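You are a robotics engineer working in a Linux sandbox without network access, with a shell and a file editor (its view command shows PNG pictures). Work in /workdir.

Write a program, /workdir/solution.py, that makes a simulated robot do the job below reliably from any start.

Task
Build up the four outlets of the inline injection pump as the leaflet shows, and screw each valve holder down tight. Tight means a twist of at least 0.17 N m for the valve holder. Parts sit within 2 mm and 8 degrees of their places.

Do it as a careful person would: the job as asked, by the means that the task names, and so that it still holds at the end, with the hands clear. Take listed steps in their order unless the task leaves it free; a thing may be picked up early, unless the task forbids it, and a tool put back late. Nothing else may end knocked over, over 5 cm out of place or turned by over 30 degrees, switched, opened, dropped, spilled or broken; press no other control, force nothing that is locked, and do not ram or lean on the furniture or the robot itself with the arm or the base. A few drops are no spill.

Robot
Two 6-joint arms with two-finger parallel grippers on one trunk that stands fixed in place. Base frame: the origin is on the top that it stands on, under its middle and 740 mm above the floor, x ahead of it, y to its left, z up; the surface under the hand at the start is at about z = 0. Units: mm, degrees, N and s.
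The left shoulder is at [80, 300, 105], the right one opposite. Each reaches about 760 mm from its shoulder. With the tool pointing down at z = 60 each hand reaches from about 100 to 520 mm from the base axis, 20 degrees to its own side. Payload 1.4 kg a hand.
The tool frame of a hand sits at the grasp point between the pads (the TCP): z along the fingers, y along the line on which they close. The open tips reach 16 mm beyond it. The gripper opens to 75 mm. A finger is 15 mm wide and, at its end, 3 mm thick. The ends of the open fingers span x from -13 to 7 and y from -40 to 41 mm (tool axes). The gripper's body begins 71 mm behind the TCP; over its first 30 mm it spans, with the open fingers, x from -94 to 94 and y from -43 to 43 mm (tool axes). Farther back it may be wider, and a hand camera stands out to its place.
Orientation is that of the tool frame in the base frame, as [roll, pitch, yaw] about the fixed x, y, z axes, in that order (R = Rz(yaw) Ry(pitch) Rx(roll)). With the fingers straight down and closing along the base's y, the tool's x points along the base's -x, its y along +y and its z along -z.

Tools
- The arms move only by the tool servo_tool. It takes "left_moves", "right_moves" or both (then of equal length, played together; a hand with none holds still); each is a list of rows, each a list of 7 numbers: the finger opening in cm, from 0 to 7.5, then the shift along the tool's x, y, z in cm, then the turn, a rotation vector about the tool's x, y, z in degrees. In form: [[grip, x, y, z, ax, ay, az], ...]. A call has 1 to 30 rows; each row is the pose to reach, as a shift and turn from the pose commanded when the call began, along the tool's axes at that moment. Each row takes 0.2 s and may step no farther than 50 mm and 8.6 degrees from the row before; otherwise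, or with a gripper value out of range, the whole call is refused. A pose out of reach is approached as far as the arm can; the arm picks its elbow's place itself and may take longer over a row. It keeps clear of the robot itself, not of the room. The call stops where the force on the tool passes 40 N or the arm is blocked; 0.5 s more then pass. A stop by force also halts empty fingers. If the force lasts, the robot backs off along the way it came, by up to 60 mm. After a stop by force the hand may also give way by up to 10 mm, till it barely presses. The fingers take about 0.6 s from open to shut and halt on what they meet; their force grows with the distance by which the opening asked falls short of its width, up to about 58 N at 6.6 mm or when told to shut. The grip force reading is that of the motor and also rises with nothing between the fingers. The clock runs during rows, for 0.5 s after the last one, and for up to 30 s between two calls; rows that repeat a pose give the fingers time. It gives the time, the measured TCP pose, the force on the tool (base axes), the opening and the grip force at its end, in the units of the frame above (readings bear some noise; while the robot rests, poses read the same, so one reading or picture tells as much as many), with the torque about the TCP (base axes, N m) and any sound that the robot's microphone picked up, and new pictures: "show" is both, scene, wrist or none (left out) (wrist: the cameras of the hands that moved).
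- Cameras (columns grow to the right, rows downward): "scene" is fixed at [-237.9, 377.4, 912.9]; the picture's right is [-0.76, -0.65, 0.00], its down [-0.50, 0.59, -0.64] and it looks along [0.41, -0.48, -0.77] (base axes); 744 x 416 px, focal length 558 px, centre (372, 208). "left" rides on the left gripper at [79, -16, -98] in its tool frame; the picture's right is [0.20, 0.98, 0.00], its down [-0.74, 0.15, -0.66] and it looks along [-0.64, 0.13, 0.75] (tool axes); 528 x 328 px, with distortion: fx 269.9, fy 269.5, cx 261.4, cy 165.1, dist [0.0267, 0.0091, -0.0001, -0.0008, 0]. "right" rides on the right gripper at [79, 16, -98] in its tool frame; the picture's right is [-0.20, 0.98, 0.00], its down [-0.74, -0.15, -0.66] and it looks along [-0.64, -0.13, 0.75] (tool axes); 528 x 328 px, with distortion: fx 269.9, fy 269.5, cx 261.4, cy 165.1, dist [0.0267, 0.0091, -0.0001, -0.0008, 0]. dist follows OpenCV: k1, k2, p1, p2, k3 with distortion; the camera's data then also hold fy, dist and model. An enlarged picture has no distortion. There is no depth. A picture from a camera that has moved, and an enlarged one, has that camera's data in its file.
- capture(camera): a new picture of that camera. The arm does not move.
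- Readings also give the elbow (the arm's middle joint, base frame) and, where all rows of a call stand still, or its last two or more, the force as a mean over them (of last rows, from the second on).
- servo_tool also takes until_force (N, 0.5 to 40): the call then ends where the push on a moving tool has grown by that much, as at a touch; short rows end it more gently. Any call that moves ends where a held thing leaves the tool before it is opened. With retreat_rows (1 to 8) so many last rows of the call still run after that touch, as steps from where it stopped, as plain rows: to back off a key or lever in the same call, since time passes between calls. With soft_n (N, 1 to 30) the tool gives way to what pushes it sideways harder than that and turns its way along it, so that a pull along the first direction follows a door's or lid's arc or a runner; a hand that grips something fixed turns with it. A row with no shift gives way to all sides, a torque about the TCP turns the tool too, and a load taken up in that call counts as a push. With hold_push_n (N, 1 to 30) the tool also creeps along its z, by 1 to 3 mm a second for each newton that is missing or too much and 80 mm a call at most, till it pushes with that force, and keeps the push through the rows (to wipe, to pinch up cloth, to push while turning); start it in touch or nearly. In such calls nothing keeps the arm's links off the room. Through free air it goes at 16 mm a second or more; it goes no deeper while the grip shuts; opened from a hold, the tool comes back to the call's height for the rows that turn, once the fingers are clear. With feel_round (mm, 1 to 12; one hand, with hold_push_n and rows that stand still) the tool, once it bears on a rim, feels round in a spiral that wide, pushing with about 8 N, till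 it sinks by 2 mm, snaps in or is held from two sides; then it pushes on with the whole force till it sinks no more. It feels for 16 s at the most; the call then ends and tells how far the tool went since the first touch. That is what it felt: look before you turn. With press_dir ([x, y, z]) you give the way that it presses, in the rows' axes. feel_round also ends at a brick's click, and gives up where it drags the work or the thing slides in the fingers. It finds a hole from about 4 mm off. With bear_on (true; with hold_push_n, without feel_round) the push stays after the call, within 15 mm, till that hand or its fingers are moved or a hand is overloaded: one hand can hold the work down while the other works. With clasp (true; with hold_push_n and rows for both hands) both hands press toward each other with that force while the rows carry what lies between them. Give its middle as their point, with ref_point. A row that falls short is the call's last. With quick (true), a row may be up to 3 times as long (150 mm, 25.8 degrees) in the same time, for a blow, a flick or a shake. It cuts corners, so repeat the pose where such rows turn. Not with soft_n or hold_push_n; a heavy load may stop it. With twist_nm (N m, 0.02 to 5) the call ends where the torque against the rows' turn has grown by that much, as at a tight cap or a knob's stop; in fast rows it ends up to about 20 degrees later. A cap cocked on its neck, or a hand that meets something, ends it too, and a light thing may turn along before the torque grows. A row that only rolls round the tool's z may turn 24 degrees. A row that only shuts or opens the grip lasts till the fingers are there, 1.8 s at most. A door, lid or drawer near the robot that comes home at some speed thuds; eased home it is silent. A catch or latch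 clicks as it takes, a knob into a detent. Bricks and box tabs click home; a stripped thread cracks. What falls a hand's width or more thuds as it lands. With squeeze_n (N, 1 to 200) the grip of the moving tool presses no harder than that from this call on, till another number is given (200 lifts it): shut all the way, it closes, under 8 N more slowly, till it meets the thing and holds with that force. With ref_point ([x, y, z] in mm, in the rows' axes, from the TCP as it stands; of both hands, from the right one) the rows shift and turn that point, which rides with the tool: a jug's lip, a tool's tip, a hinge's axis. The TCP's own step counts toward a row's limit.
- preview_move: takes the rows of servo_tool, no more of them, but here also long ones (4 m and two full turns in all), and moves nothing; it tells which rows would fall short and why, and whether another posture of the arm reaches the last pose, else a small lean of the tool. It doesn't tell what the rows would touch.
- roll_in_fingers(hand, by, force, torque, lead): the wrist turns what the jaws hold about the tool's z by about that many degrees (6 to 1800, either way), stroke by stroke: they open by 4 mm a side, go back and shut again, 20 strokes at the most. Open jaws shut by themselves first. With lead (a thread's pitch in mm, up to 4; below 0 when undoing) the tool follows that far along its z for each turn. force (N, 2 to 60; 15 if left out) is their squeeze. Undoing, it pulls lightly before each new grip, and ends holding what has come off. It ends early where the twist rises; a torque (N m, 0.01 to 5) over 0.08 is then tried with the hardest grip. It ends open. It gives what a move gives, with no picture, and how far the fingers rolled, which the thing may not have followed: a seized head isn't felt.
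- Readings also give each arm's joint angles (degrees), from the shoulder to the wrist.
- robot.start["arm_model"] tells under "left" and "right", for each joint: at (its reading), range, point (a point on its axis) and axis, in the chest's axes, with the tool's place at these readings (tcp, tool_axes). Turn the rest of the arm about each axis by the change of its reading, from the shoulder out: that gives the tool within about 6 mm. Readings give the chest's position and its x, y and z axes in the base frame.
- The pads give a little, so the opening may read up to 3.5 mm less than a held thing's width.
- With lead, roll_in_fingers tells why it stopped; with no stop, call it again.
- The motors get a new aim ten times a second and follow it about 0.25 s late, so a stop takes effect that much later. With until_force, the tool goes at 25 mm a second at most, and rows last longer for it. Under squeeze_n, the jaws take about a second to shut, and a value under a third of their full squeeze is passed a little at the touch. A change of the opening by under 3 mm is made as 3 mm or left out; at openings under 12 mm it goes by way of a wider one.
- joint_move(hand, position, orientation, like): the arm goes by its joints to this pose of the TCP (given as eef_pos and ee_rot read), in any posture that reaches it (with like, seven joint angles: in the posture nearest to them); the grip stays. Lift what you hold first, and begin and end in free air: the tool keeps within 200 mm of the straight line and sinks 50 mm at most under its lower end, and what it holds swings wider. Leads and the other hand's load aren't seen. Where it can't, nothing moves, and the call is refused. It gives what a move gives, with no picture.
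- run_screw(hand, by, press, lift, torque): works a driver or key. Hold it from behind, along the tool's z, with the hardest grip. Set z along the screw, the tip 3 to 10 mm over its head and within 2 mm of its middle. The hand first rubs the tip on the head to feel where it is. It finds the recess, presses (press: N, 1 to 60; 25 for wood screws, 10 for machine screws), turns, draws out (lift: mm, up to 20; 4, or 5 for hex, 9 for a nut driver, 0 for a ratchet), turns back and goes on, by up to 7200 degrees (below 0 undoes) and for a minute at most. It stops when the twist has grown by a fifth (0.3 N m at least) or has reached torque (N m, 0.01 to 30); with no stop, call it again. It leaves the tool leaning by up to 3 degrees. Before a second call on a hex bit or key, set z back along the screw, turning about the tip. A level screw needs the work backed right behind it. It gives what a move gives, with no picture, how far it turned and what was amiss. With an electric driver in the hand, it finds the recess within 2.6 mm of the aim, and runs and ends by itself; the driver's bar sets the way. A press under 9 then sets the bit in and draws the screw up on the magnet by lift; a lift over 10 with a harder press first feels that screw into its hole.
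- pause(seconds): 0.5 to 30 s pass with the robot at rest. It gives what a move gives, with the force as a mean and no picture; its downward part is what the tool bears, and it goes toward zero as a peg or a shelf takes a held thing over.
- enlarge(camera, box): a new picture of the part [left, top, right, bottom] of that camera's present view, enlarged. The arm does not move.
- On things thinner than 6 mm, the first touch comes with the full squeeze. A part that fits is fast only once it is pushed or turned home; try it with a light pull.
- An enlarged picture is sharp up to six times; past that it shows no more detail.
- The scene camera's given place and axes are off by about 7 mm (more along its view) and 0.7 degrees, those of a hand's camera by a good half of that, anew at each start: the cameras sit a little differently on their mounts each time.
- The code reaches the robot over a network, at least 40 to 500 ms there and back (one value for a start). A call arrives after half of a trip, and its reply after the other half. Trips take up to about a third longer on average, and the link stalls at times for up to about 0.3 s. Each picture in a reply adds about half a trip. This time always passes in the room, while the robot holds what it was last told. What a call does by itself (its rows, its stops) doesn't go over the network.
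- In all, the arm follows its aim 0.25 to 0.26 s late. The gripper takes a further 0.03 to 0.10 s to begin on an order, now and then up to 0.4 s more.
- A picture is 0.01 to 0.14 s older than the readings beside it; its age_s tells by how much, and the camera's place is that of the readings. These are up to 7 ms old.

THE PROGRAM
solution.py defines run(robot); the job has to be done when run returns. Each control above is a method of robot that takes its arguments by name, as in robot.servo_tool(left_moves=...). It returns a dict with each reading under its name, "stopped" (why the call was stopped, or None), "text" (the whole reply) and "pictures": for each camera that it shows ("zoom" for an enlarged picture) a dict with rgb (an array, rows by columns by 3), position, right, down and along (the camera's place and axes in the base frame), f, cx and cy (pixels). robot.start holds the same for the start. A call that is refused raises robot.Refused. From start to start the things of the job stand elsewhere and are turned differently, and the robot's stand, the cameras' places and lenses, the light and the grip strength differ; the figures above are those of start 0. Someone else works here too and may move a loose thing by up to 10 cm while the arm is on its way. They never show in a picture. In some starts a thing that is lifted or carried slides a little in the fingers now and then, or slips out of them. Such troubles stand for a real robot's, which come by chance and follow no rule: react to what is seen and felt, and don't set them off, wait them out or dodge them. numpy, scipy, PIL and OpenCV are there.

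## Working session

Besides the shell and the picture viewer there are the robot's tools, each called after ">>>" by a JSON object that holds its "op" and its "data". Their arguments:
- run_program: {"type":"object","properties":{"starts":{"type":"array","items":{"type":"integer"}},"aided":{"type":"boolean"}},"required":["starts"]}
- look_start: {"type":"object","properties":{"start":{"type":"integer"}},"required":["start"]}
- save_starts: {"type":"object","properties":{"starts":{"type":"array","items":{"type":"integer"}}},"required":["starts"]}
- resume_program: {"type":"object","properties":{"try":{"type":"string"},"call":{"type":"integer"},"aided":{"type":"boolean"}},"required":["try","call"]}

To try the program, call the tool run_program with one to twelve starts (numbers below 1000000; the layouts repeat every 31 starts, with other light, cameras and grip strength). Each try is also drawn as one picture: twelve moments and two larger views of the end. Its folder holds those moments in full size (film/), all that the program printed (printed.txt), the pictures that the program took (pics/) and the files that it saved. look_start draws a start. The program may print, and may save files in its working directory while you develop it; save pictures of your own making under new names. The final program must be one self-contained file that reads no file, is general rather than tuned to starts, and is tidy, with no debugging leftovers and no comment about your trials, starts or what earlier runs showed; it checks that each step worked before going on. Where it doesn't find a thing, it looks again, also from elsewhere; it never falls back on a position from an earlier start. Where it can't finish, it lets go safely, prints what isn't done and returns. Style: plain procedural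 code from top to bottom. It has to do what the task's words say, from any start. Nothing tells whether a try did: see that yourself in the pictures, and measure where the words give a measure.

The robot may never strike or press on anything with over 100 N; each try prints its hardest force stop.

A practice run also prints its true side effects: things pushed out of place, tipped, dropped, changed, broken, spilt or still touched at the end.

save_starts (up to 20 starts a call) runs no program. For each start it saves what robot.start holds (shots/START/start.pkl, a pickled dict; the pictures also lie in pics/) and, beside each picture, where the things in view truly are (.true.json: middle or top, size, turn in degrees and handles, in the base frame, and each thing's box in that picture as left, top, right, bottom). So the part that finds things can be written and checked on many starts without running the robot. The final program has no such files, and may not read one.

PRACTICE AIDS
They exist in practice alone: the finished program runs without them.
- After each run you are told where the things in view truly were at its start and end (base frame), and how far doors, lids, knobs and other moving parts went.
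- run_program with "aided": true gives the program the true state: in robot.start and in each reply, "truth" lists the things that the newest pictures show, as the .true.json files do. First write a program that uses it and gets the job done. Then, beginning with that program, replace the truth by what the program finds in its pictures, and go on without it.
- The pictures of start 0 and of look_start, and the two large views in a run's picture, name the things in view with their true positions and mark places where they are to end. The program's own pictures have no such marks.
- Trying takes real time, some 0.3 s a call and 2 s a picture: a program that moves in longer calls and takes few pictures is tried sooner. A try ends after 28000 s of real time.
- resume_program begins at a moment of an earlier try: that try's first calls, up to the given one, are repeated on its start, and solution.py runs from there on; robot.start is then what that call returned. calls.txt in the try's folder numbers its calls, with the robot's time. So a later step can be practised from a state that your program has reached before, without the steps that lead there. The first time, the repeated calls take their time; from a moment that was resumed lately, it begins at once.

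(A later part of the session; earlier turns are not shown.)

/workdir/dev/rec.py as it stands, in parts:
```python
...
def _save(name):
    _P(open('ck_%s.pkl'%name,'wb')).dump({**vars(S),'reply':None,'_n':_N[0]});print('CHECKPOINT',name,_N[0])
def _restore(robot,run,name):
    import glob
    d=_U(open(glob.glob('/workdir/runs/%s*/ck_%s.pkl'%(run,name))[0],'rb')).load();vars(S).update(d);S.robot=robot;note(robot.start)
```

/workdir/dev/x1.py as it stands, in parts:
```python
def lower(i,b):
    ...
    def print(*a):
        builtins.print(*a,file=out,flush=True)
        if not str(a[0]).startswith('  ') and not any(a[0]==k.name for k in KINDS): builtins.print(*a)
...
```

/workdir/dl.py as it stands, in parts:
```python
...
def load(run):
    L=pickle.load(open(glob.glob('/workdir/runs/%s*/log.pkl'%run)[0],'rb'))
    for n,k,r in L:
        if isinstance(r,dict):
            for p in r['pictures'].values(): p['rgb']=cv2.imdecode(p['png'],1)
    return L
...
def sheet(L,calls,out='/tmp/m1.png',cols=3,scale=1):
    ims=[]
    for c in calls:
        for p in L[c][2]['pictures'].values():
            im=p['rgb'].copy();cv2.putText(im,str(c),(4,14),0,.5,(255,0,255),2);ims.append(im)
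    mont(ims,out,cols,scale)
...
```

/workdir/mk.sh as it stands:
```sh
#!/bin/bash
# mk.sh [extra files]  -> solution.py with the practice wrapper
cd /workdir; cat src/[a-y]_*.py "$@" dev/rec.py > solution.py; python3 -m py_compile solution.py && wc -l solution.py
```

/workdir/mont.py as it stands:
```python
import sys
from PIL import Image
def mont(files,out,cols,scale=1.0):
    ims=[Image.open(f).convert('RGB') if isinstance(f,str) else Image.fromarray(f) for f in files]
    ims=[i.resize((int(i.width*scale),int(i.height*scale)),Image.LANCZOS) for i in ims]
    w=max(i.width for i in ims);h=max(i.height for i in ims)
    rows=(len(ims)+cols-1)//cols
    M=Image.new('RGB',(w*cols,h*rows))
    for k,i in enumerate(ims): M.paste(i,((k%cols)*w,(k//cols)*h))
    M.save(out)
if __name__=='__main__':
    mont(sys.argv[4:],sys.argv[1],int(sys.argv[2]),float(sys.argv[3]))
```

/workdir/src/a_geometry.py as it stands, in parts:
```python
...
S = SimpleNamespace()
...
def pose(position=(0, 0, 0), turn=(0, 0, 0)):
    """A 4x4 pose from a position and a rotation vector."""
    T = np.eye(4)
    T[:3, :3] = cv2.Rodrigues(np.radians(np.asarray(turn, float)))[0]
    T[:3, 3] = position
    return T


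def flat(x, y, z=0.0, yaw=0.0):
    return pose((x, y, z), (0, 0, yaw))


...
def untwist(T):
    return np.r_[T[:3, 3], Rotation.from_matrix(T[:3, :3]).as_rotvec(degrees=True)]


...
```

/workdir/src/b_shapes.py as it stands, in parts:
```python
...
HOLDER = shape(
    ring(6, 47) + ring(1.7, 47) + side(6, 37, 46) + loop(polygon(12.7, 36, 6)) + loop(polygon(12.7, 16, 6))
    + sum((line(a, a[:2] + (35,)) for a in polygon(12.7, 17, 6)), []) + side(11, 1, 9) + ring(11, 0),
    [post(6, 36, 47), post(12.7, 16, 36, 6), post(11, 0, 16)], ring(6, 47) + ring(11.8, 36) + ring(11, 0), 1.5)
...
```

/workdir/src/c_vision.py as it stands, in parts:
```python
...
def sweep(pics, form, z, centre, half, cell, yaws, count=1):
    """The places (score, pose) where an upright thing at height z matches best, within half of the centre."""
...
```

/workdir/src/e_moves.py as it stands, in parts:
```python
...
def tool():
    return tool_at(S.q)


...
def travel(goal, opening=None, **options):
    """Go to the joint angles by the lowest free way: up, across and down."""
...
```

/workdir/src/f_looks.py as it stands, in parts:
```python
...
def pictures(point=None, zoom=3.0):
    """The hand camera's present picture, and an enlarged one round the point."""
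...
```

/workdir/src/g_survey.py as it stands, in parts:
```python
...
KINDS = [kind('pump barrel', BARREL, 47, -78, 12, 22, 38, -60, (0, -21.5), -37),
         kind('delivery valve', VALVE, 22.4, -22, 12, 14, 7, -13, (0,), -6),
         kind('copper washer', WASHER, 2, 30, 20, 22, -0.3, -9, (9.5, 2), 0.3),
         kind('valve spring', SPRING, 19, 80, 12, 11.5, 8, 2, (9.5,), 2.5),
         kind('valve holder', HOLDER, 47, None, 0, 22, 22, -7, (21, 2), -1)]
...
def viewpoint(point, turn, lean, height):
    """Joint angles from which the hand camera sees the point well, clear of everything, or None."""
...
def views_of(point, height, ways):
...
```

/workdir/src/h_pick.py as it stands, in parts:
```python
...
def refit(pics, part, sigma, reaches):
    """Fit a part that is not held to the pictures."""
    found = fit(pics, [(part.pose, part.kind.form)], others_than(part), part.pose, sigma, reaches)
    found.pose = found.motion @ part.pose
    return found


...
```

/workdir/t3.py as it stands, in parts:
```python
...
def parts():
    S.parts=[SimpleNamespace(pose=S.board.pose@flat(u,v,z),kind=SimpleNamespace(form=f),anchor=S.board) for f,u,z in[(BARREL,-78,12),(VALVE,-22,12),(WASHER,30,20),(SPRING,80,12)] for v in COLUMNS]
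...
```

```bash
cd /workdir; for s in 1 5 7; do echo == $s; grep -v "pick error" runs/011_start$s/detail.txt | awk '/^pump barrel|^delivery|^copper|^valve spring/{printf "\n%s | ", $0; next} /in hand/{printf "w%s ", $(NF-1); next} /seated/{printf "%s", $0; next} /err/{printf "%s ", $NF; next} {print}' | cut -c1-210; done
```

```text
== 1
True [-0.31  0.43 -0.03 -1.63  0.49  1.15 -0.    0.03  0.05  0.34  0.03  0.
 -0.72  0.01  0.09 -0.08  0.12  0.02 -0.24 -0.07 -1.  ] [ 278.9 -541.7  126.    -0.    -0.   -91. ] [ 364.9 -253.9   -0.4    0.     0.   -88. ]

pump barrel 0 8 110.0 80.0 [13] | w21.1 21.1 21.1 21.1 21.1 21.1   seated [35] [ 0.1  0.3 -1.3 -1.   0.4 -0. ] 0.83 42
pump barrel 1 8 110.0 70.0 [35] | w21.1 21.1 21.1 21.1 21.1 21.1   seated [57] [ 0.   0.3 -1.3 -0.8  0.5 -0. ] 0.85 38
pump barrel 2 12 110.0 80.0 [57] | w21.1 21.1 21.1 21.1 21.1 21.1   seated [85] [ 0.3  0.1 -1.4 -0.5  0.5  0. ] 0.83 38
pump barrel 3 16 110.0 80.0 [85] | w21.1 21.1 21.1 21.1 21.1 21.1 21.1 21.1 21.1 21.1   seated [123] [ 0.1  0.2 -1.3 -0.5  0.4  0. ] 0.8 38CHECKPOINT 0 123

delivery valve 0 0 100.0 80.0 [123] | w12.8 12.8 12.8 12.8   seated [147] [ 0.1  0.1 -0.7 -0.2  0.3 -0. ] 0.84 130
delivery valve 1 0 100.0 110.0 [147] | w12.8    [161 stopped: stopped in row 5 (right hand): the held thing left the tool; the commanded pose is now the measured one]
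LOST [161]

delivery valve 2 4 100.0 70.0 [164] | w12.8 12.8 12.8 12.8   seated [188] [ 0.   0.4  0.2 -0.2  0.   0. ] 0.8 126
delivery valve 3 8 150.0 70.0 [188] | w12.8 12.8 12.8 12.8   seated [212] [ 0.1  0.2 -0.1 -0.2  0.4  0. ] 0.81 120CHECKPOINT 1 212

copper washer 0 0 150.0 80.0 [212] | w20.5 20.5 20.5 20.5 20.5 20.5 20.5 20.2 20.2 20.2   seated [252] [-0.2 -0.2  0.   0.3  0.2  0. ] 0.89 74
copper washer 1 0 30.0 120.0 [252] | w7.7    [263 stopped: stopped in row 2 (right hand): the held thing left the tool; the commanded pose is now the measured one]
LOST [263]

copper washer 2 8 30.0 80.0 [266] | Traceback (most recent call last):
  File "solution.py", line 1009, in run
    try: _run(_Rec(robot))
         ~~~~^^^^^^^^^^^^^
  File "solution.py", line 988, in run
    stage(k);_save(str(n))
    ~~~~~^^^
  File "solution.py", line 964, in stage
    pick(part,tilt,a)
    ~~~~^^^^^^^^^^^^^
  File "solution.py", line 915, in pick
    S.sightings.append(found.sighting)
                       ^^^^^^^^^^^^^^
AttributeError: 'types.SimpleNamespace' object has no attribute 'sighting'

calls 267 pics 221 real s 462 cpu 44
== 5
True [-0.25 -0.01 -0.49 -2.72 -0.9   2.56 -0.    0.07  0.08  0.35  0.03 -0.
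 -0.86 -0.06  0.16  0.33  0.07  0.09 -0.35 -0.06 -0.74] [ 236.8 -486.4  126.    -0.    -0.   -90.1] [ 340.5 -235.5   -0.4   -0.    -0.   -93.9]

pump barrel 0 12 120.0 80.0 [13] | w21.1 21.1 21.1 21.1 21.1 21.1 21.1 21.1 21.1 21.5   seated [50] [ 0.  -0.  -0.2 -0.1  0.   0. ] 0.07 78
pump barrel 1 8 120.0 60.0 [50] | w21.1 21.1 21.1 21.1 21.1 21.1   seated [78] [ 0.   0.3 -1.6 -0.7  0.3 -0. ] 0.87 46
pump barrel 2 8 120.0 50.0 [78] | w21.1 21.1 21.1 21.1 21.1 21.1   seated [102] [ 0.2  0.1 -1.8 -0.4  0.7  0. ] 0.84 44
pump barrel 3 12 110.0 70.0 [102] | w21.1 21.1 21.1 21.1 21.1 21.1   seated [130] [ 0.1  0.3 -0.6 -0.6  0.6 -0. ] 0.82 36CHECKPOINT 0 130

delivery valve 0 0 110.0 70.0 [130] | w12.6 12.6 12.6 12.6 12.6 12.6    [153 stopped: stopped in row 9 (right hand): the arm was blocked (hand on something outside); the commanded pose is now the measured one]
12.6 12.6   seated [161] [-0.2 -0.1  0.5  1.4 -0.4 -0. ] -0.06 140
delivery valve 1 0 110.0 80.0 [161] | w12.6 12.6 12.6 12.6   seated [179] [-0.1  0.4 -0.3 -0.1  0.   0. ] 0.83 124
delivery valve 2 4 110.0 80.0 [179] | w12.6 12.6 12.6 12.6   seated [197] [ 0.3 -0.1 -0.2  0.1 -0.   0. ] 0.88 128
delivery valve 3 4 170.0 80.0 [197] | w12.6    [207 stopped: stopped in row 19 (right hand): the held thing left the tool; the commanded pose is now the measured one]
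LOST [207]
CHECKPOINT 1 210

copper washer 0 4 150.0 80.0 [210] | w20.4 20.4    [223 stopped: stopped in row 7 (right hand): the force on the tool passed its limit at 45 N (the readings are from after the stop); the commanded pose is now t
20.4 20.4    [229 stopped: stopped in row 7 (right hand): the force on the tool passed its limit at 42 N (the readings are from after the stop); the commanded pose is now the measured one]
20.4 20.4    [235 stopped: stopped in row 7 (right hand): the force on the tool passed its limit at 45 N (the readings are from after the stop); the commanded pose is now the measured one]
20.4 20.4    [240 stopped: stopped in row 3 (right hand): the force on the tool passed its limit at 46 N (the readings are from after the stop); the commanded pose is now the measured one]
20.4    [243 stopped: stopped in row 8 (right hand): the force on the tool passed its limit at 44 N (the readings are from after the stop); the commanded pose is now the measured one]
20.4    [246 stopped: stopped in row 10 (right hand): the force on the tool passed its limit at 43 N (the readings are from after the stop); the commanded pose is now the measured one]
20.4    [249 stopped: stopped in row 10 (right hand): the force on the tool passed its limit at 43 N (the readings are from after the stop); the commanded pose is now the measured one]
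20.4 20.4   seated [258] [-0.2  0.   1.   0.5 -0.5 -0. ] 0.09 88
copper washer 1 0 150.0 30.0 [258] | w20.4 20.4 20.4 20.4 20.4 20.4 20.4   seated [290] [-0.3 -0.2  0.3  0.8 -0.1 -0. ] 0.85 76
copper washer 2 4 150.0 80.0 [290] | w20.4 20.4 20.4 20.4 20.4 20.4 20.4 20.4 20.4   seated [327] [-0.4 -0.  -0.3  0.1 -0.   0. ] 0.88 66
copper washer 3 4 160.0 80.0 [327] | w20.7 20.7 20.7 20.7 20.7 20.7 20.7 20.7 20.7   seated [366] [ 0.1  0.3 -4.5  0.1 -0.2  0. ] 0.92 94CHECKPOINT 2 366

valve spring 0 4 150.0 80.0 [366] | Traceback (most recent call last):
  File "solution.py", line 1009, in run
    try: _run(_Rec(robot))
         ~~~~^^^^^^^^^^^^^
  File "solution.py", line 988, in run
    stage(k);_save(str(n))
    ~~~~~^^^
  File "solution.py", line 964, in stage
    pick(part,tilt,a)
    ~~~~^^^^^^^^^^^^^
  File "solution.py", line 915, in pick
    S.sightings.append(found.sighting)
                       ^^^^^^^^^^^^^^
AttributeError: 'types.SimpleNamespace' object has no attribute 'sighting'

calls 367 pics 290 real s 618 cpu 52
== 7
True [-0.33  0.09 -0.14 -2.13 -0.76  1.75  0.    0.06  0.11  0.31 -0.03 -0.
 -0.69  0.16 -0.01 -0.1   0.07 -0.03 -0.26 -0.22 -0.84] [ 282.1 -538.5  125.8   -0.    -0.   -90. ] [ 3.632e+02 -2.721e+02 -2.000e-01 -0.000e+00 -0.000e+00 -9.920e+01]

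pump barrel 0 8 120.0 80.0 [13] | w21.2 21.2 21.2 21.2 21.2 21.2   seated [41] [ 0.   0.3 -0.8 -0.9  0.2 -0. ] 0.82 40
pump barrel 1 8 120.0 50.0 [41] | w21.1    [53 stopped: stopped in row 5 (right hand): the held thing left the tool; the commanded pose is now the measured one]
LOST [53]

pump barrel 2 12 110.0 80.0 [56] | w21.1 21.0 21.0 21.0 21.0 21.0 21.0 21.0 21.0   seated [93] [ 0.   0.2 -1.2 -0.6  0.4  0. ] 0.82 36
pump barrel 3 16 110.0 70.0 [93] | w21.2    [107 stopped: stopped in row 5 (right hand): the held thing left the tool; the commanded pose is now the measured one]
LOST [107]
CHECKPOINT 0 110

delivery valve 0 0 110.0 80.0 [110] | w12.7 12.7 12.7 12.7   seated [130] [ 0.3 -0.2 -0.1 -0.2  0.4  0. ] 0.78 126
delivery valve 1 0 110.0 120.0 [130] | w12.7 12.7 12.7 12.7   seated [154] [ 0.1 -0.3 -1.3 -0.4 -0.9  0. ] 0.23 130
delivery valve 2 8 110.0 80.0 [154] | w0.0 LOST [163]

delivery valve 3 8 160.0 60.0 [166] | w12.7 12.7 12.7 12.7   seated [184] [-0.1 -0.   0.9  0.5  0.5  0. ] 0.08 118CHECKPOINT 1 184

copper washer 0 0 150.0 100.0 [184] | w20.4 20.4 20.4 20.4 20.2   seated [210] [-0.  -0.3  0.8  0.3  0.7 -0. ] 0.89 78
copper washer 1 0 150.0 140.0 [210] | w20.4 20.4 20.4 20.3 20.3   seated [234] [ 0.5  0.   3.4  0.5 -0.  -0. ] 0.51 86
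copper washer 2 8 150.0 80.0 [234] | w20.3 20.3 20.3 20.2 20.2 20.2 20.2 20.2 20.2   seated [273] [ 0.1 -0.3 -2.7  0.1  0.5  0. ] 0.78 90
copper washer 3 8 150.0 50.0 [273] | w20.4 20.3 20.3 20.3 20.3 20.3 20.3 20.3 20.2   seated [312] [-0.  -0.1  3.3  0.3 -0.   0. ] 0.42 70CHECKPOINT 2 312

valve spring 0 4 160.0 80.0 [312] | w10.3 10.3 10.3 10.3 10.3 10.3   seated [338] [ 0.6 -0.3 -0.1 -0.7  1.3 -0. ] 0.71 150
valve spring 1 4 130.0 80.0 [338] | w10.9 10.8 10.8 10.8   seated [362] [ 0.  -0.2 -0.9 -0.  -1.   0. ] 0.27 150
valve spring 2 8 90.0 80.0 [362] | w10.9 10.9 10.9 10.9   seated [380] [-0.5  0.5 -0.6  1.7 -0.   0. ] -0.13 150
valve spring 3 12 90.0 80.0 [380] | w10.9 10.9 10.9 10.9   seated [398] [-0.2 -0.  -0.1  0.3 -0.6  0. ] 0.19 150CHECKPOINT 3 398
calls 398 pics 324 real s 650 cpu 57
```

```bash
cd /workdir && python3 - <<'E'
from dl import *
L=load('011_start7')
for c in list(range(49,57))+list(range(103,111))+list(range(158,167)):
    n,k,r=L[c];print(c,n,len(k.get('right_moves',[])),r['clock'],r['right_eef_pos'],r['right_width'],list(r['pictures']),[l for l in r['text'].split('\n') if 'sound' in l.lower() or 'thud' in l.lower()],[x for x in r if x not in L[1][2]])
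sheet(L,[50,53,56,104,107,110,160,163,166])
print(L[53][2]['text'])
E
```

```text
Traceback (most recent call last):
  File "<stdin>", line 4, in <module>
KeyError: 'clock'
```

View /tmp/m1.png

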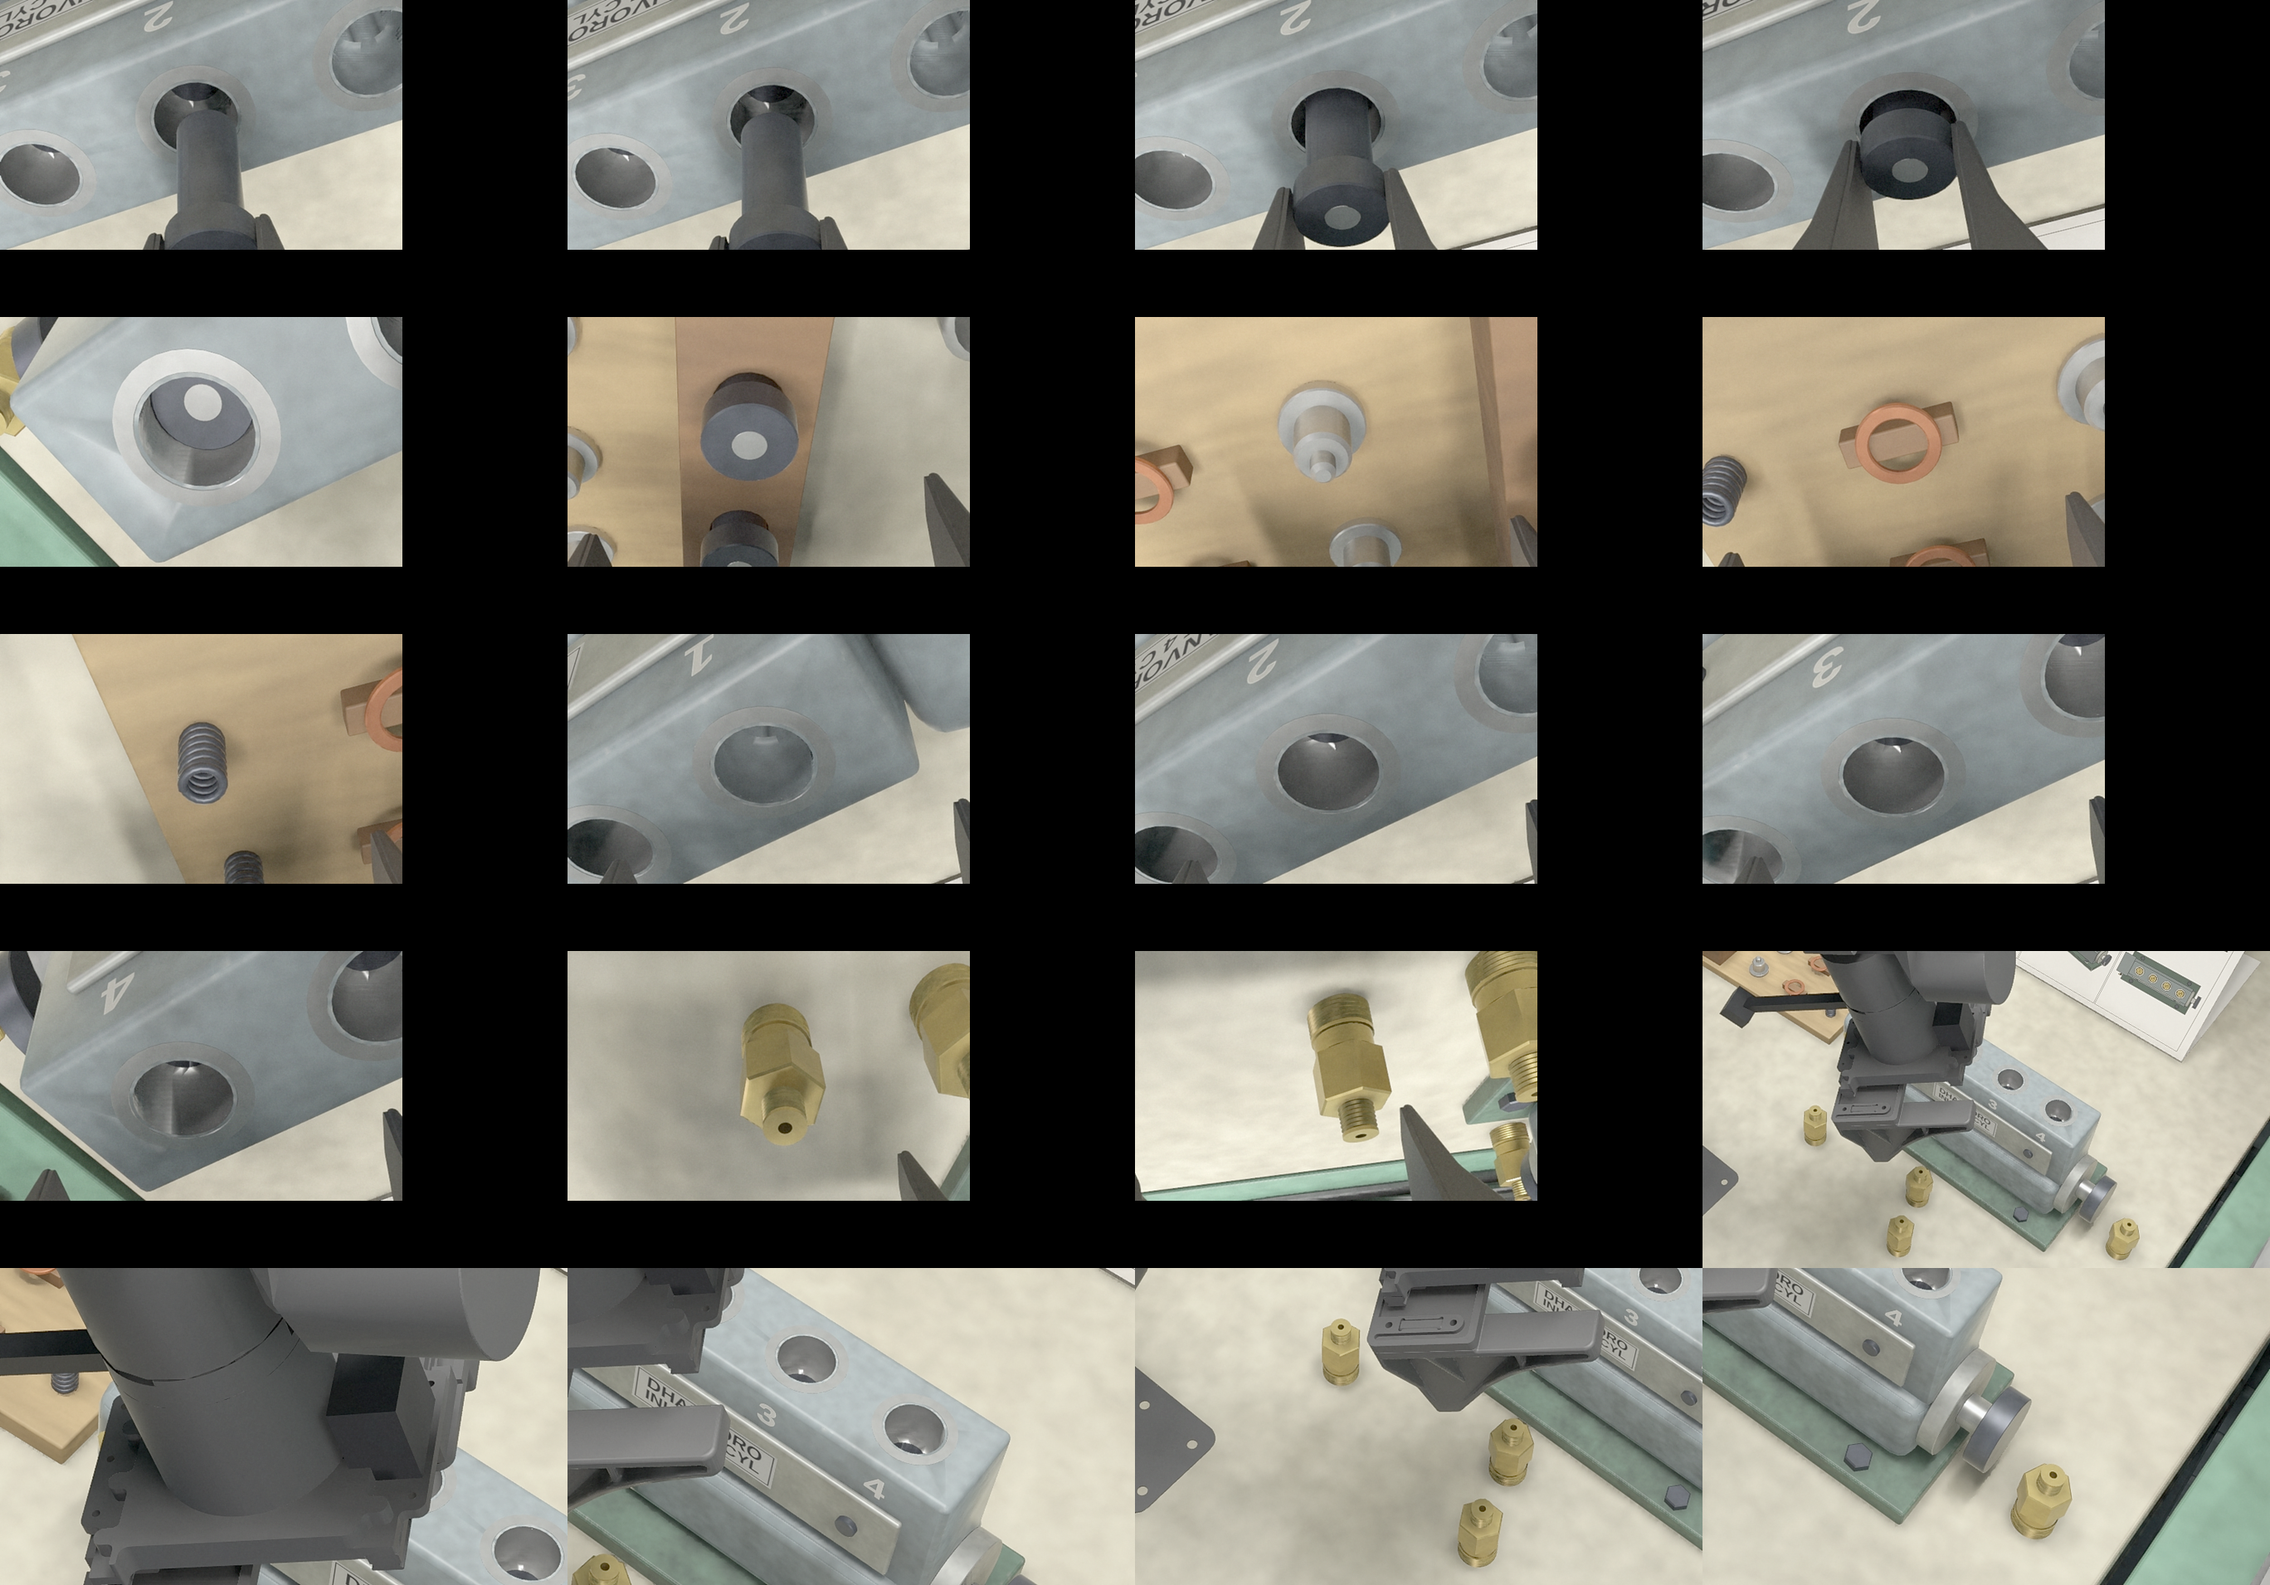

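```bash
cd /workdir && python3 - <<'E'
from dl import *
L=load('011_start7')
for c in list(range(49,57))+list(range(103,111))+list(range(158,167)):
    n,k,r=L[c]
    if 'clock' in r: print(c,n,len(k.get('right_moves',[])),r['clock'],r['right_eef_pos'],r['right_width'],list(r['pictures']),[(x,r[x]) for x in r if x not in L[5][2]])
sheet(L,[50,53,56,104,107,110,160,163,166],scale=.85)
print(L[53][2]['text'])
E
```

```text
50 servo_tool 3 90.5 [346.4, -196.8, 63.8] 21.1 ['right'] [('left_mean force', [-0.01, 0.06, -0.16]), ('right_mean force', [-0.2, -0.03, 0.15])]
52 servo_tool 5 92.5 [346.0, -197.7, 97.8] 21.1 [] []
53 servo_tool 21 94.8 [347.2, -199.0, 203.4] 0.0 ['right'] [('stopped in row 5 (right hand)', 'the held thing left the tool; the commanded pose is now the measured one')]
54 servo_tool 3 96.3 [347.1, -198.9, 203.3] 34.0 [] [('left_mean force', [0.15, -0.18, -0.03]), ('right_mean force', [0.33, -0.09, 0.15])]
104 servo_tool 3 161.2 [433.0, -209.7, 63.0] 21.2 ['right'] [('left_mean force', [-0.2, -0.03, 0.08]), ('right_mean force', [-0.28, 0.1, 0.01])]
106 servo_tool 5 163.1 [433.4, -211.7, 97.7] 21.2 [] []
107 servo_tool 25 165.7 [433.4, -213.4, 201.1] 0.0 ['right'] [('stopped in row 5 (right hand)', 'the held thing left the tool; the commanded pose is now the measured one')]
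108 servo_tool 3 167.2 [433.5, -213.3, 200.8] 34.0 [] [('left_mean force', [-0.1, 0.06, 0.18]), ('right_mean force', [0.19, -0.18, -0.01])]
159 servo_tool 6 234.1 [381.6, -258.2, 33.0] 25.7 ['right'] []
161 servo_tool 3 236.3 [382.5, -258.8, 32.9] 0.0 ['right'] [('left_mean force', [0.08, 0.07, 0.32]), ('right_mean force', [-0.7, 0.2, 0.08])]
163 servo_tool 2 237.7 [382.6, -258.4, 46.1] 0.0 [] []
164 servo_tool 3 239.1 [382.8, -258.2, 46.8] 26.0 [] [('left_mean force', [0.08, 0.03, 0.01]), ('right_mean force', [-0.28, 0.02, -0.45])]
clock: 94.8
left_eef_pos: [397.3, 297.2, 132.1]
left_ee_rot: [-179.6, -0.2, -179.7]
left_force: [-0.2, -0.4, 0.4]
left_moment: [-0.01, -0.03, 0.0]
left_width: 75.0
left_grip_force: 0.0
left_joint angles: [0.2, 25.0, 0.0, 72.5, 82.8, 89.6, 0.5]
left_elbow: [191.1, 300.0, 344.0]
right_eef_pos: [347.2, -199.0, 203.4]
right_ee_rot: [-179.3, 12.2, -157.3]
right_force: [-0.5, -0.2, -1.0]
right_moment: [0.02, 0.01, -0.01]
right_width: 0.0
right_grip_force: 23.0
right_joint angles: [19.8, 8.2, 0.0, 76.8, 82.8, 90.1, -2.8]
right_elbow: [113.9, -279.9, 366.0]
right joints allow a turn about the tool's z of: [120.0, -120.0]
chest position: [0.1, -0.0, 105.1]
chest axes: [[1.0, 0.0, 0.0], [0.0, 1.0, 0.0], [0.0, 0.0, 1.0]]
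stopped in row 5 (right hand): the held thing left the tool; the commanded pose is now the measured one
```

View /tmp/m1.png

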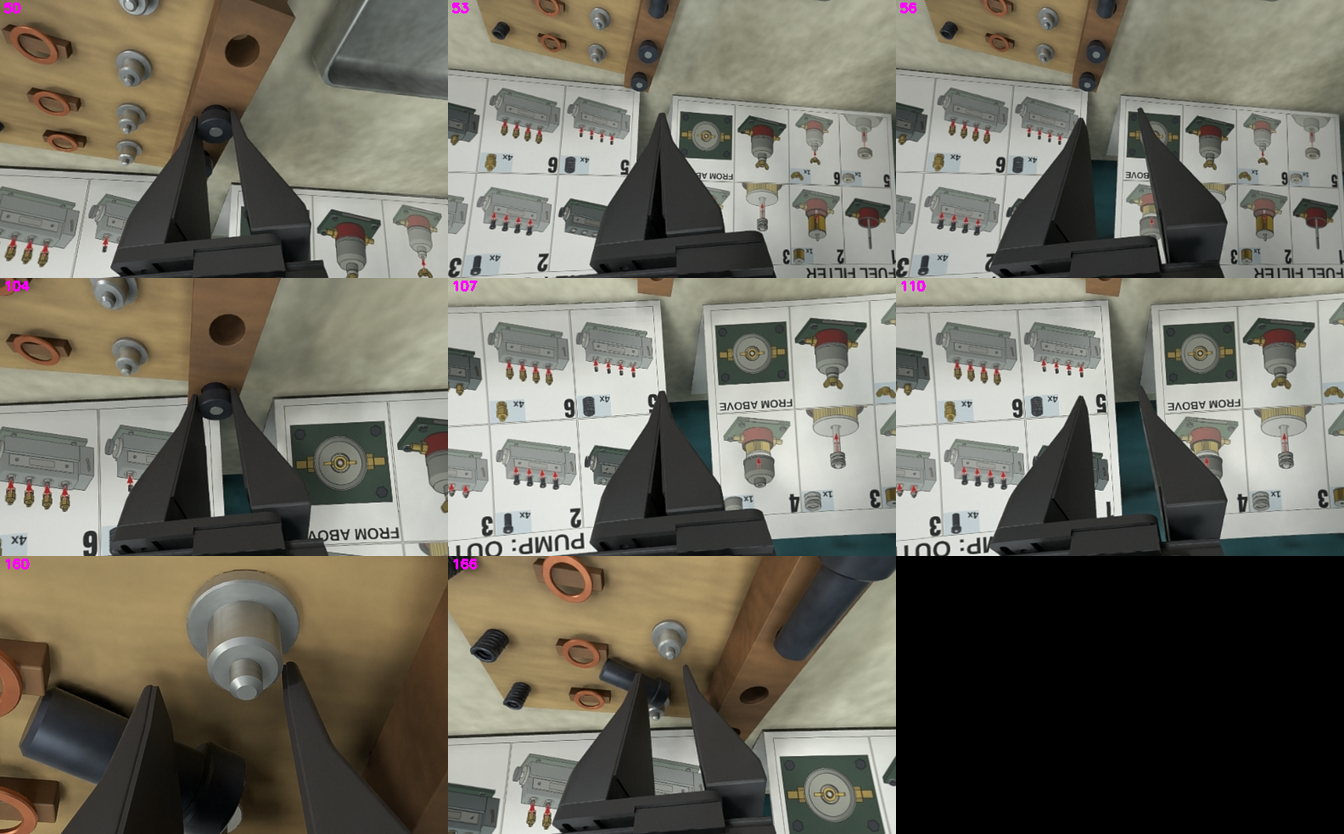

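```bash
cd /workdir && sed -n 3,17p runs/011_start5/detail.txt | cut -c1-170; echo; grep -A12 "copper washer 1" runs/011_start4/detail.txt | cut -c1-170; echo; grep -A7 "copper washer 1" runs/011_start1/detail.txt | cut -c1-170; python3 - <<'E'
from dl import *
L=load('011_start5')
print([(c,L[c][0][:3]) for c in range(20,51) if L[c][2]['pictures']])
E
```

```text
pump barrel 0 12 120.0 80.0 [13]
  pick error [-0.12 -1.28  1.94  0.43  0.2   0.03]
  pick error [ 0.53  0.21  0.26 -0.05 -0.08 -0.03]
  in hand [ 0.6  -0.22  0.33  0.01 -0.08 -0.05] 21.1 31.1
  25 z 2.5 err [-0.5  0.9 -0.8  0.2  0.2  0.1] held [ 1.1 -0.1 -0.8 -0.4 -0.  -0. ] 0.68 0.74 [-0.2, 0.7, -0.9] 21.1
  27 z -4.0 err [-1.7  0.3 -0.6  0.1  0.1 -0.1] held [ 0.4  0.  -0.4 -0.3  1.4  0. ] 0.64 0.73 [1.2, -0.2, 0.7] 21.1
  29 z -19.0 err [ 1.   0.1 -0.6  0.2 -0.1 -0.1] held [-0.3  0.1  0.2 -0.1  2.1  0. ] 0.64 0.74 [-0.3, 0.8, -0.9] 21.1
  31 z -25.5 err [ 0.4  0.5  1.4  0.3 -0.1 -0.1] held [-0.1  0.   0.  -0.3  2.   0. ] 0.66 0.75 [0.2, -1.1, 0.2] 21.1
  34 z -25.5 err [-0.2  0.9  2.8 -0.3 -0.2  0.3] held [-0.1  0.   0.1  0.2  3.1 -0. ] 0.68 0.74 [0.5, 0.0, 9.4] 21.1
  37 z -25.5 err [-0.9  0.   2.8 -0.1  0.  -0. ] held [ 0.  -0.   0.1  0.3  3.   0. ] 0.68 0.74 [-0.4, -0.6, 7.1] 21.1
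  40 z -25.5 err [-1.3  0.2  2.8 -0.1  0.  -0. ] held [ 0.1 -0.  -0.   0.1  2.4  0. ] 0.68 0.75 [0.5, 0.3, 6.8] 21.1
  43 z -25.5 err [-1.4  0.3  2.9 -0.1 -0.1  0. ] held [-0.2  0.   0.2  0.2  2.8  0. ] 0.7 0.75 [0.3, -0.1, 8.4] 21.1
  46 z -37.0 err [11.6 -0.9  8.8  0.2 -2.5 -0.2] held [-0.3 -0.1  0.5  0.3  0.1 -0. ] 0.08 0.57 [0.2, 0.6, 19.9] 21.5
  seated [50] [ 0.  -0.  -0.2 -0.1  0.   0. ] 0.07 78
pump barrel 1 8 120.0 60.0 [50]

copper washer 1 0 150.0 80.0 [238]
  pick error [-0.84 -0.31  0.66  0.04  0.06 -0.34]
  pick error [-0.27  0.15  0.07  0.23 -0.06 -0.22]
  in hand [-0.23 -0.08  0.    0.35  0.23 -0.23] 20.4 30.9
  250 z 12.0 err [ 0.3 -0.4 -1.  -0.1  0.4 -0.6] held [ 0.3 -0.1 -0.5  0.3  1.2 -0. ] 0.87 0.75 [-0.7, -0.1, -1.5] 20.4
  252 z 5.5 err [-0.6  0.8 -1.   0.1  0.1 -0.3] held [ 0.3 -0.1 -0.7  0.4  1.3  0. ] 0.88 0.75 [1.5, -0.9, 0.3] 20.4
  254 z 4.5 err [ 1.3  0.1  0.5  0.  -0.   0.1] held [ 0.3 -0.2 -0.7  0.2  1.2 -0. ] 0.9 0.76 [0.1, 1.0, 0.4] 20.4
  256 z 0.3 err [-0.2  0.8  1.9 -0.  -0.1  0.1] held [ 0.3 -0.1 -0.5  0.4  0.8 -0. ] 0.9 0.76 [1.9, -0.9, 6.7] 20.4
  259 z 0.3 err [-0.9 -0.   1.8 -0.  -0.1  0. ] held [-0.2 -0.2 -0.2  0.5 -0.8 -0. ] 0.88 0.76 [2.0, -0.5, 8.0] 20.4
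  262 z 0.3 err [-0.2 -0.5  1.9  0.2  0.2  0. ] held [ 0.3 -0.2 -0.5  0.3  0.7  0. ] 0.89 0.77 [1.6, -1.8, 4.6] 20.4
  265 z 0.3 err [-0.4 -0.5  2.  -0.1  0.2  0. ] held [ 0.2 -0.1 -0.5  0.4  0.5  0. ] 0.88 0.76 [1.3, -2.2, 7.1] 20.4
  268 z 0.3 err [-0.5 -0.3  1.9 -0.2  0.  -0. ] held [-0.  -0.2 -0.2  0.5  0.4 -0. ] 0.88 0.76 [2.0, -1.2, 4.5] 20.4
  seated [273] [-0.1 -0.  -0.3 -0.1 -0.1 -0. ] 0.33 68

copper washer 1 0 30.0 120.0 [252]
  pick error [ 0.75 -0.6   0.35  0.25  0.18 -0.13]
  pick error [-0.82 -0.14  0.09 -0.17 -0.13  0.1 ]
  pick error [-0.45  0.1   0.24  0.09  0.03 -0.04]
  in hand [-1.76 -2.11 -0.52 -0.26  0.24  1.26] 7.7 34.2
   [263 stopped: stopped in row 2 (right hand): the held thing left the tool; the commanded pose is now the measured one]
LOST [263]
copper washer 2 8 30.0 80.0 [266]
[(20, 'ser'), (21, 'enl'), (23, 'ser'), (24, 'ser'), (25, 'enl'), (26, 'ser'), (27, 'enl'), (28, 'ser'), (29, 'enl'), (30, 'ser'), (31, 'enl'), (33, 'ser'), (34, 'enl'), (36, 'ser'), (37, 'enl'), (39, 'ser'), (40, 'enl'), (42, 'ser'), (43, 'enl'), (45, 'ser'), (46, 'enl'), (49, 'ser'), (50, 'enl')]
```

```bash
cd /workdir && python3 - <<'E'
from dl import *
L=load('011_start5');L4=load('011_start4');L1=load('011_start1')
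ims=[]
for LL,cs in((L,[29,34,43,46,50]),(L4,[256,268,273]),(L1,[256,260,262,266])):
  for c in cs:
    for p in LL[c][2]['pictures'].values():
        im=p['rgb'].copy();cv2.putText(im,str(c),(4,14),0,.5,(255,0,255),2);ims.append(im)
mont(ims,'/tmp/m1.png',3,.95)
E
```

```text
(no output)
```

View /tmp/m1.png

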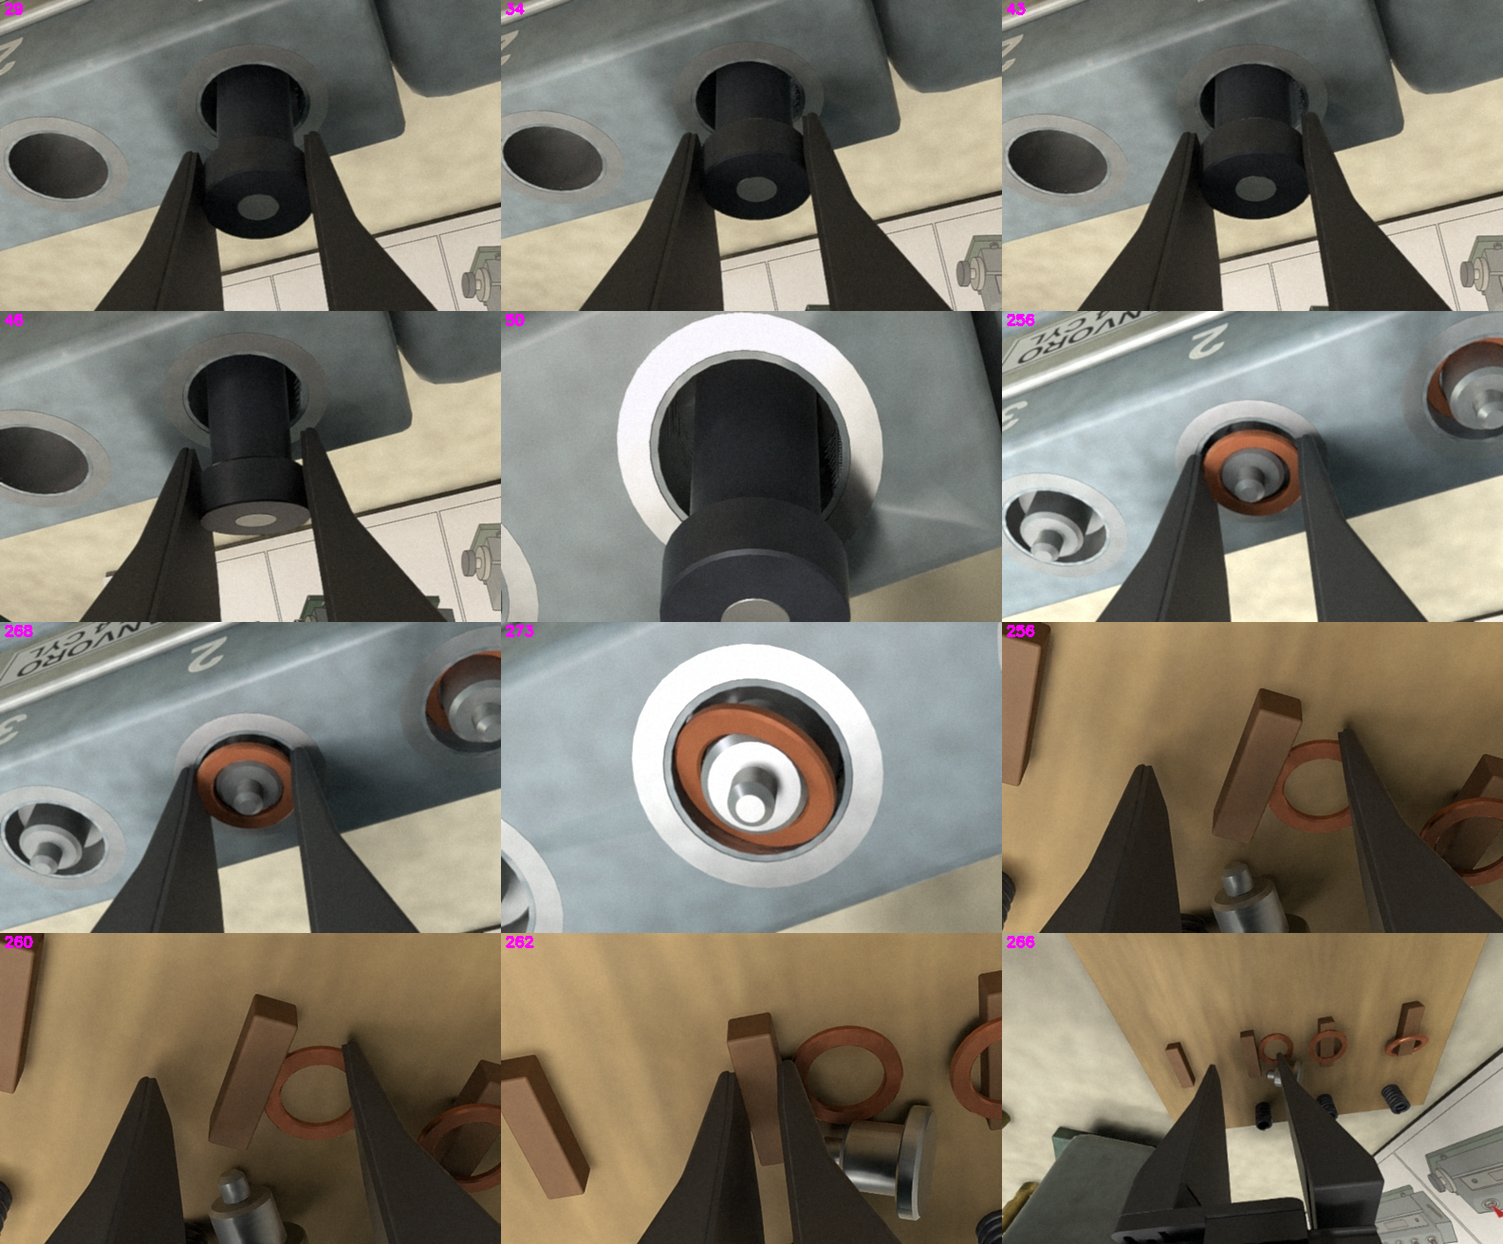

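```bash
cd /workdir
python3 - <<'E'
import json
t=json.load(open('shots/2/pics/000_scene.true.json'))
seen=set()
for x in t['things']:
    if x['name'] not in seen: seen.add(x['name']);print(x)
E
cat > dev/x3.py <<'E'
def flip_pump():
    F=flat(0,0,0,180);S.pump.pose=S.pump.pose@F
    for s in S.sightings:
        if s.anchor is S.pump: s.tool=F@s.tool
    for p in S.parts:
        if p.anchor is S.pump: p.place=F@p.place
def run(robot):
    S.arm=None
    _restore(robot,'010','3');print(list(robot.start))
    flip_pump();S.fix=np.eye(4)
    mid=S.pump.pose[:3,3]*(1,1,0)-(110,0,0)
    pics=views_of(mid,150,[(0,0),(-50,0),(50,0)])
    c=sweep(pics,HOLDER,0,mid,(110,180),2,[0],8)
    for s,T in c: print(round(s,2),T[:2,3].round())
    k=KINDS[4]
    for s,T in c[:4]:
        best=None
        for yaw in (0,15,30,45):
            p=SimpleNamespace(kind=k,anchor=None,pose=T@flat(0,0,0,yaw));f=refit(pics,p,(3,3,.1,.1,.1,6),(3,2,1.5,1,1))
            if best is None or f.score>best.score: best=f
        p.pose=best.pose;S.parts.append(p);print(untwist(p.pose).round(1),round(best.score,2))
    _save('a')
    p=max(S.parts[-4:],key=lambda p:p.pose[1,3])
    for turn,lean,h in((0,0,30),(-60,0,30),(40,25,20),(-40,-20,30)):
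        q=viewpoint(p.pose[:3,3]+(0,0,25),turn,lean,h)
        if q is not None:
            travel(q,75,show='wrist');pictures(p.pose[:3,3]+(0,0,25),3);print(_N,tool()[:3,3].round())
    _save('b')
E
./mk.sh dev/x3.py
```

```text
{'name': 'delivery valve', 'centre': [252.0, -230.0, 23.0], 'size': [22.0, 22.0, 22.0], 'yaw': -95.0, 'tilt': 0, 'foot_top_z': [12.0, 34.0], 'box': [329, 204, 340, 216]}
{'name': 'copper washer', 'centre': [247.0, -282.0, 21.0], 'size': [22.0, 21.0, 2.0], 'yaw': -95.0, 'tilt': 0, 'foot_top_z': [20.0, 22.0], 'box': [344, 220, 356, 229]}
{'name': 'valve spring', 'centre': [242.0, -331.0, 22.0], 'size': [12.0, 12.0, 19.0], 'yaw': -95.0, 'tilt': 0, 'foot_top_z': [12.0, 31.0], 'box': [363, 234, 369, 244]}
{'name': 'pump barrel', 'centre': [302.0, -178.0, 36.0], 'size': [22.0, 22.0, 47.0], 'yaw': -95.0, 'tilt': 0, 'foot_top_z': [12.0, 59.0], 'box': [329, 168, 340, 180]}
{'name': 'valve holder', 'centre': [179.0, -470.0, 24.0], 'size': [22.0, 25.0, 47.0], 'yaw': -85.0, 'tilt': 0, 'foot_top_z': [0.0, 47.0], 'box': [388, 291, 403, 315]}
1004 solution.py
```

>>> {"op": "resume_program", "data": {"try": "010_start2", "call": 417}}

```text
start 2: the program ran to its end; ended at 720 s after 11 calls; force stops 0; side effects: none; picture: runs/012_start2/film.png
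truly, at the start (base frame, mm): delivery valve middle [252.0, -230.0, 23.0], turned -95.0 degrees; copper washer middle [247.0, -282.0, 21.0], turned -95.0 degrees; valve spring middle [242.0, -331.0, 22.0], turned -95.0 degrees; pump barrel middle [302.0, -178.0, 36.0], turned -95.0 degrees; delivery valve middle [297.0, -234.0, 23.0], turned -95.0 degrees; copper washer middle [292.0, -286.0, 21.0], turned -95.0 degrees; valve spring middle [287.0, -336.0, 22.0], turned -95.0 degrees; pump barrel middle [347.0, -183.0, 36.0], turned -95.0 degrees; delivery valve middle [342.0, -238.0, 23.0], turned -95.0 degrees; copper washer middle [337.0, -290.0, 21.0], turned -95.0 degrees; valve spring middle [332.0, -340.0, 22.0], turned -95.0 degrees; pump barrel middle [392.0, -187.0, 36.0], turned -95.0 degrees; delivery valve middle [387.0, -243.0, 23.0], turned -95.0 degrees; copper washer middle [382.0, -294.0, 21.0], turned -95.0 degrees; valve spring middle [377.0, -344.0, 22.0], turned -95.0 degrees; valve holder middle [179.0, -470.0, 24.0], turned -85.0 degrees
truly, at the end (base frame, mm): delivery valve middle [275.0, -614.0, 124.0], turned 78.0 degrees; valve spring middle [275.0, -614.0, 138.0], turned -179.0 degrees; delivery valve middle [275.0, -565.0, 124.0], turned 101.0 degrees; valve spring middle [276.0, -564.0, 138.0], turned 120.0 degrees; delivery valve middle [275.0, -515.0, 124.0], turned 99.0 degrees; copper washer middle [275.0, -515.0, 118.0], turned 61.0 degrees; valve spring middle [276.0, -514.0, 138.0], turned 120.0 degrees; delivery valve middle [276.0, -465.0, 124.0], turned 53.0 degrees; copper washer middle [276.0, -465.0, 118.0], turned 52.0 degrees; valve spring middle [275.0, -464.0, 138.0], turned -161.0 degrees; valve holder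 middle [179.0, -470.0, 24.0], turned -85.0 degrees; valve holder middle [140.0, -514.0, 24.0], turned -98.0 degrees; valve holder middle [139.0, -559.0, 24.0], turned -104.0 degrees; valve holder middle [184.0, -653.0, 24.0], turned -89.0 degrees; yellow filter element middle [225.0, 190.0, 25.0], turned -90.0 degrees; element spring middle [180.0, 125.0, 8.0], turned -90.0 degrees
['stopped', 'text', 'clock', 'left_eef_pos', 'left_ee_rot', 'left_force', 'left_moment', 'left_width', 'left_grip_force', 'left_joint angles', 'left_elbow', 'right_eef_pos', 'right_ee_rot', 'right_force', 'right_moment', 'right_width', 'right_grip_force', 'right_joint angles', 'right_elbow', 'chest position', 'chest axes', '4.02 times; it has an f, cx and cy of its own', 'pictures', 'arm_model']
0.5 [ 125. -561.]
0.49 [ 165. -471.]
0.47 [ 127. -515.]
0.32 [ 167. -657.]
0.27 [ 229. -457.]
0.25 [  73. -391.]
0.25 [ 195. -441.]
0.21 [ 219. -665.]
[ 1.241e+02 -5.621e+02 -0.000e+00 -1.000e-01  0.000e+00  4.510e+01] 0.7
[ 1.652e+02 -4.727e+02 -1.000e-01 -1.000e-01 -1.000e-01  3.500e+00] 0.69
[ 1.258e+02 -5.166e+02 -1.000e-01 -1.000e-01 -0.000e+00 -9.500e+00] 0.7
[ 1.678e+02 -6.578e+02 -0.000e+00 -1.000e-01  0.000e+00  5.950e+01] 0.7
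CHECKPOINT a 3
[5] [ 140. -434.  145.]
[7] [ 190. -424.  175.]
[9] [  80. -434.  133.]
[11] [ 166. -470.  160.]
CHECKPOINT b 11
calls 11 pics 12 real s 22 cpu 3
```

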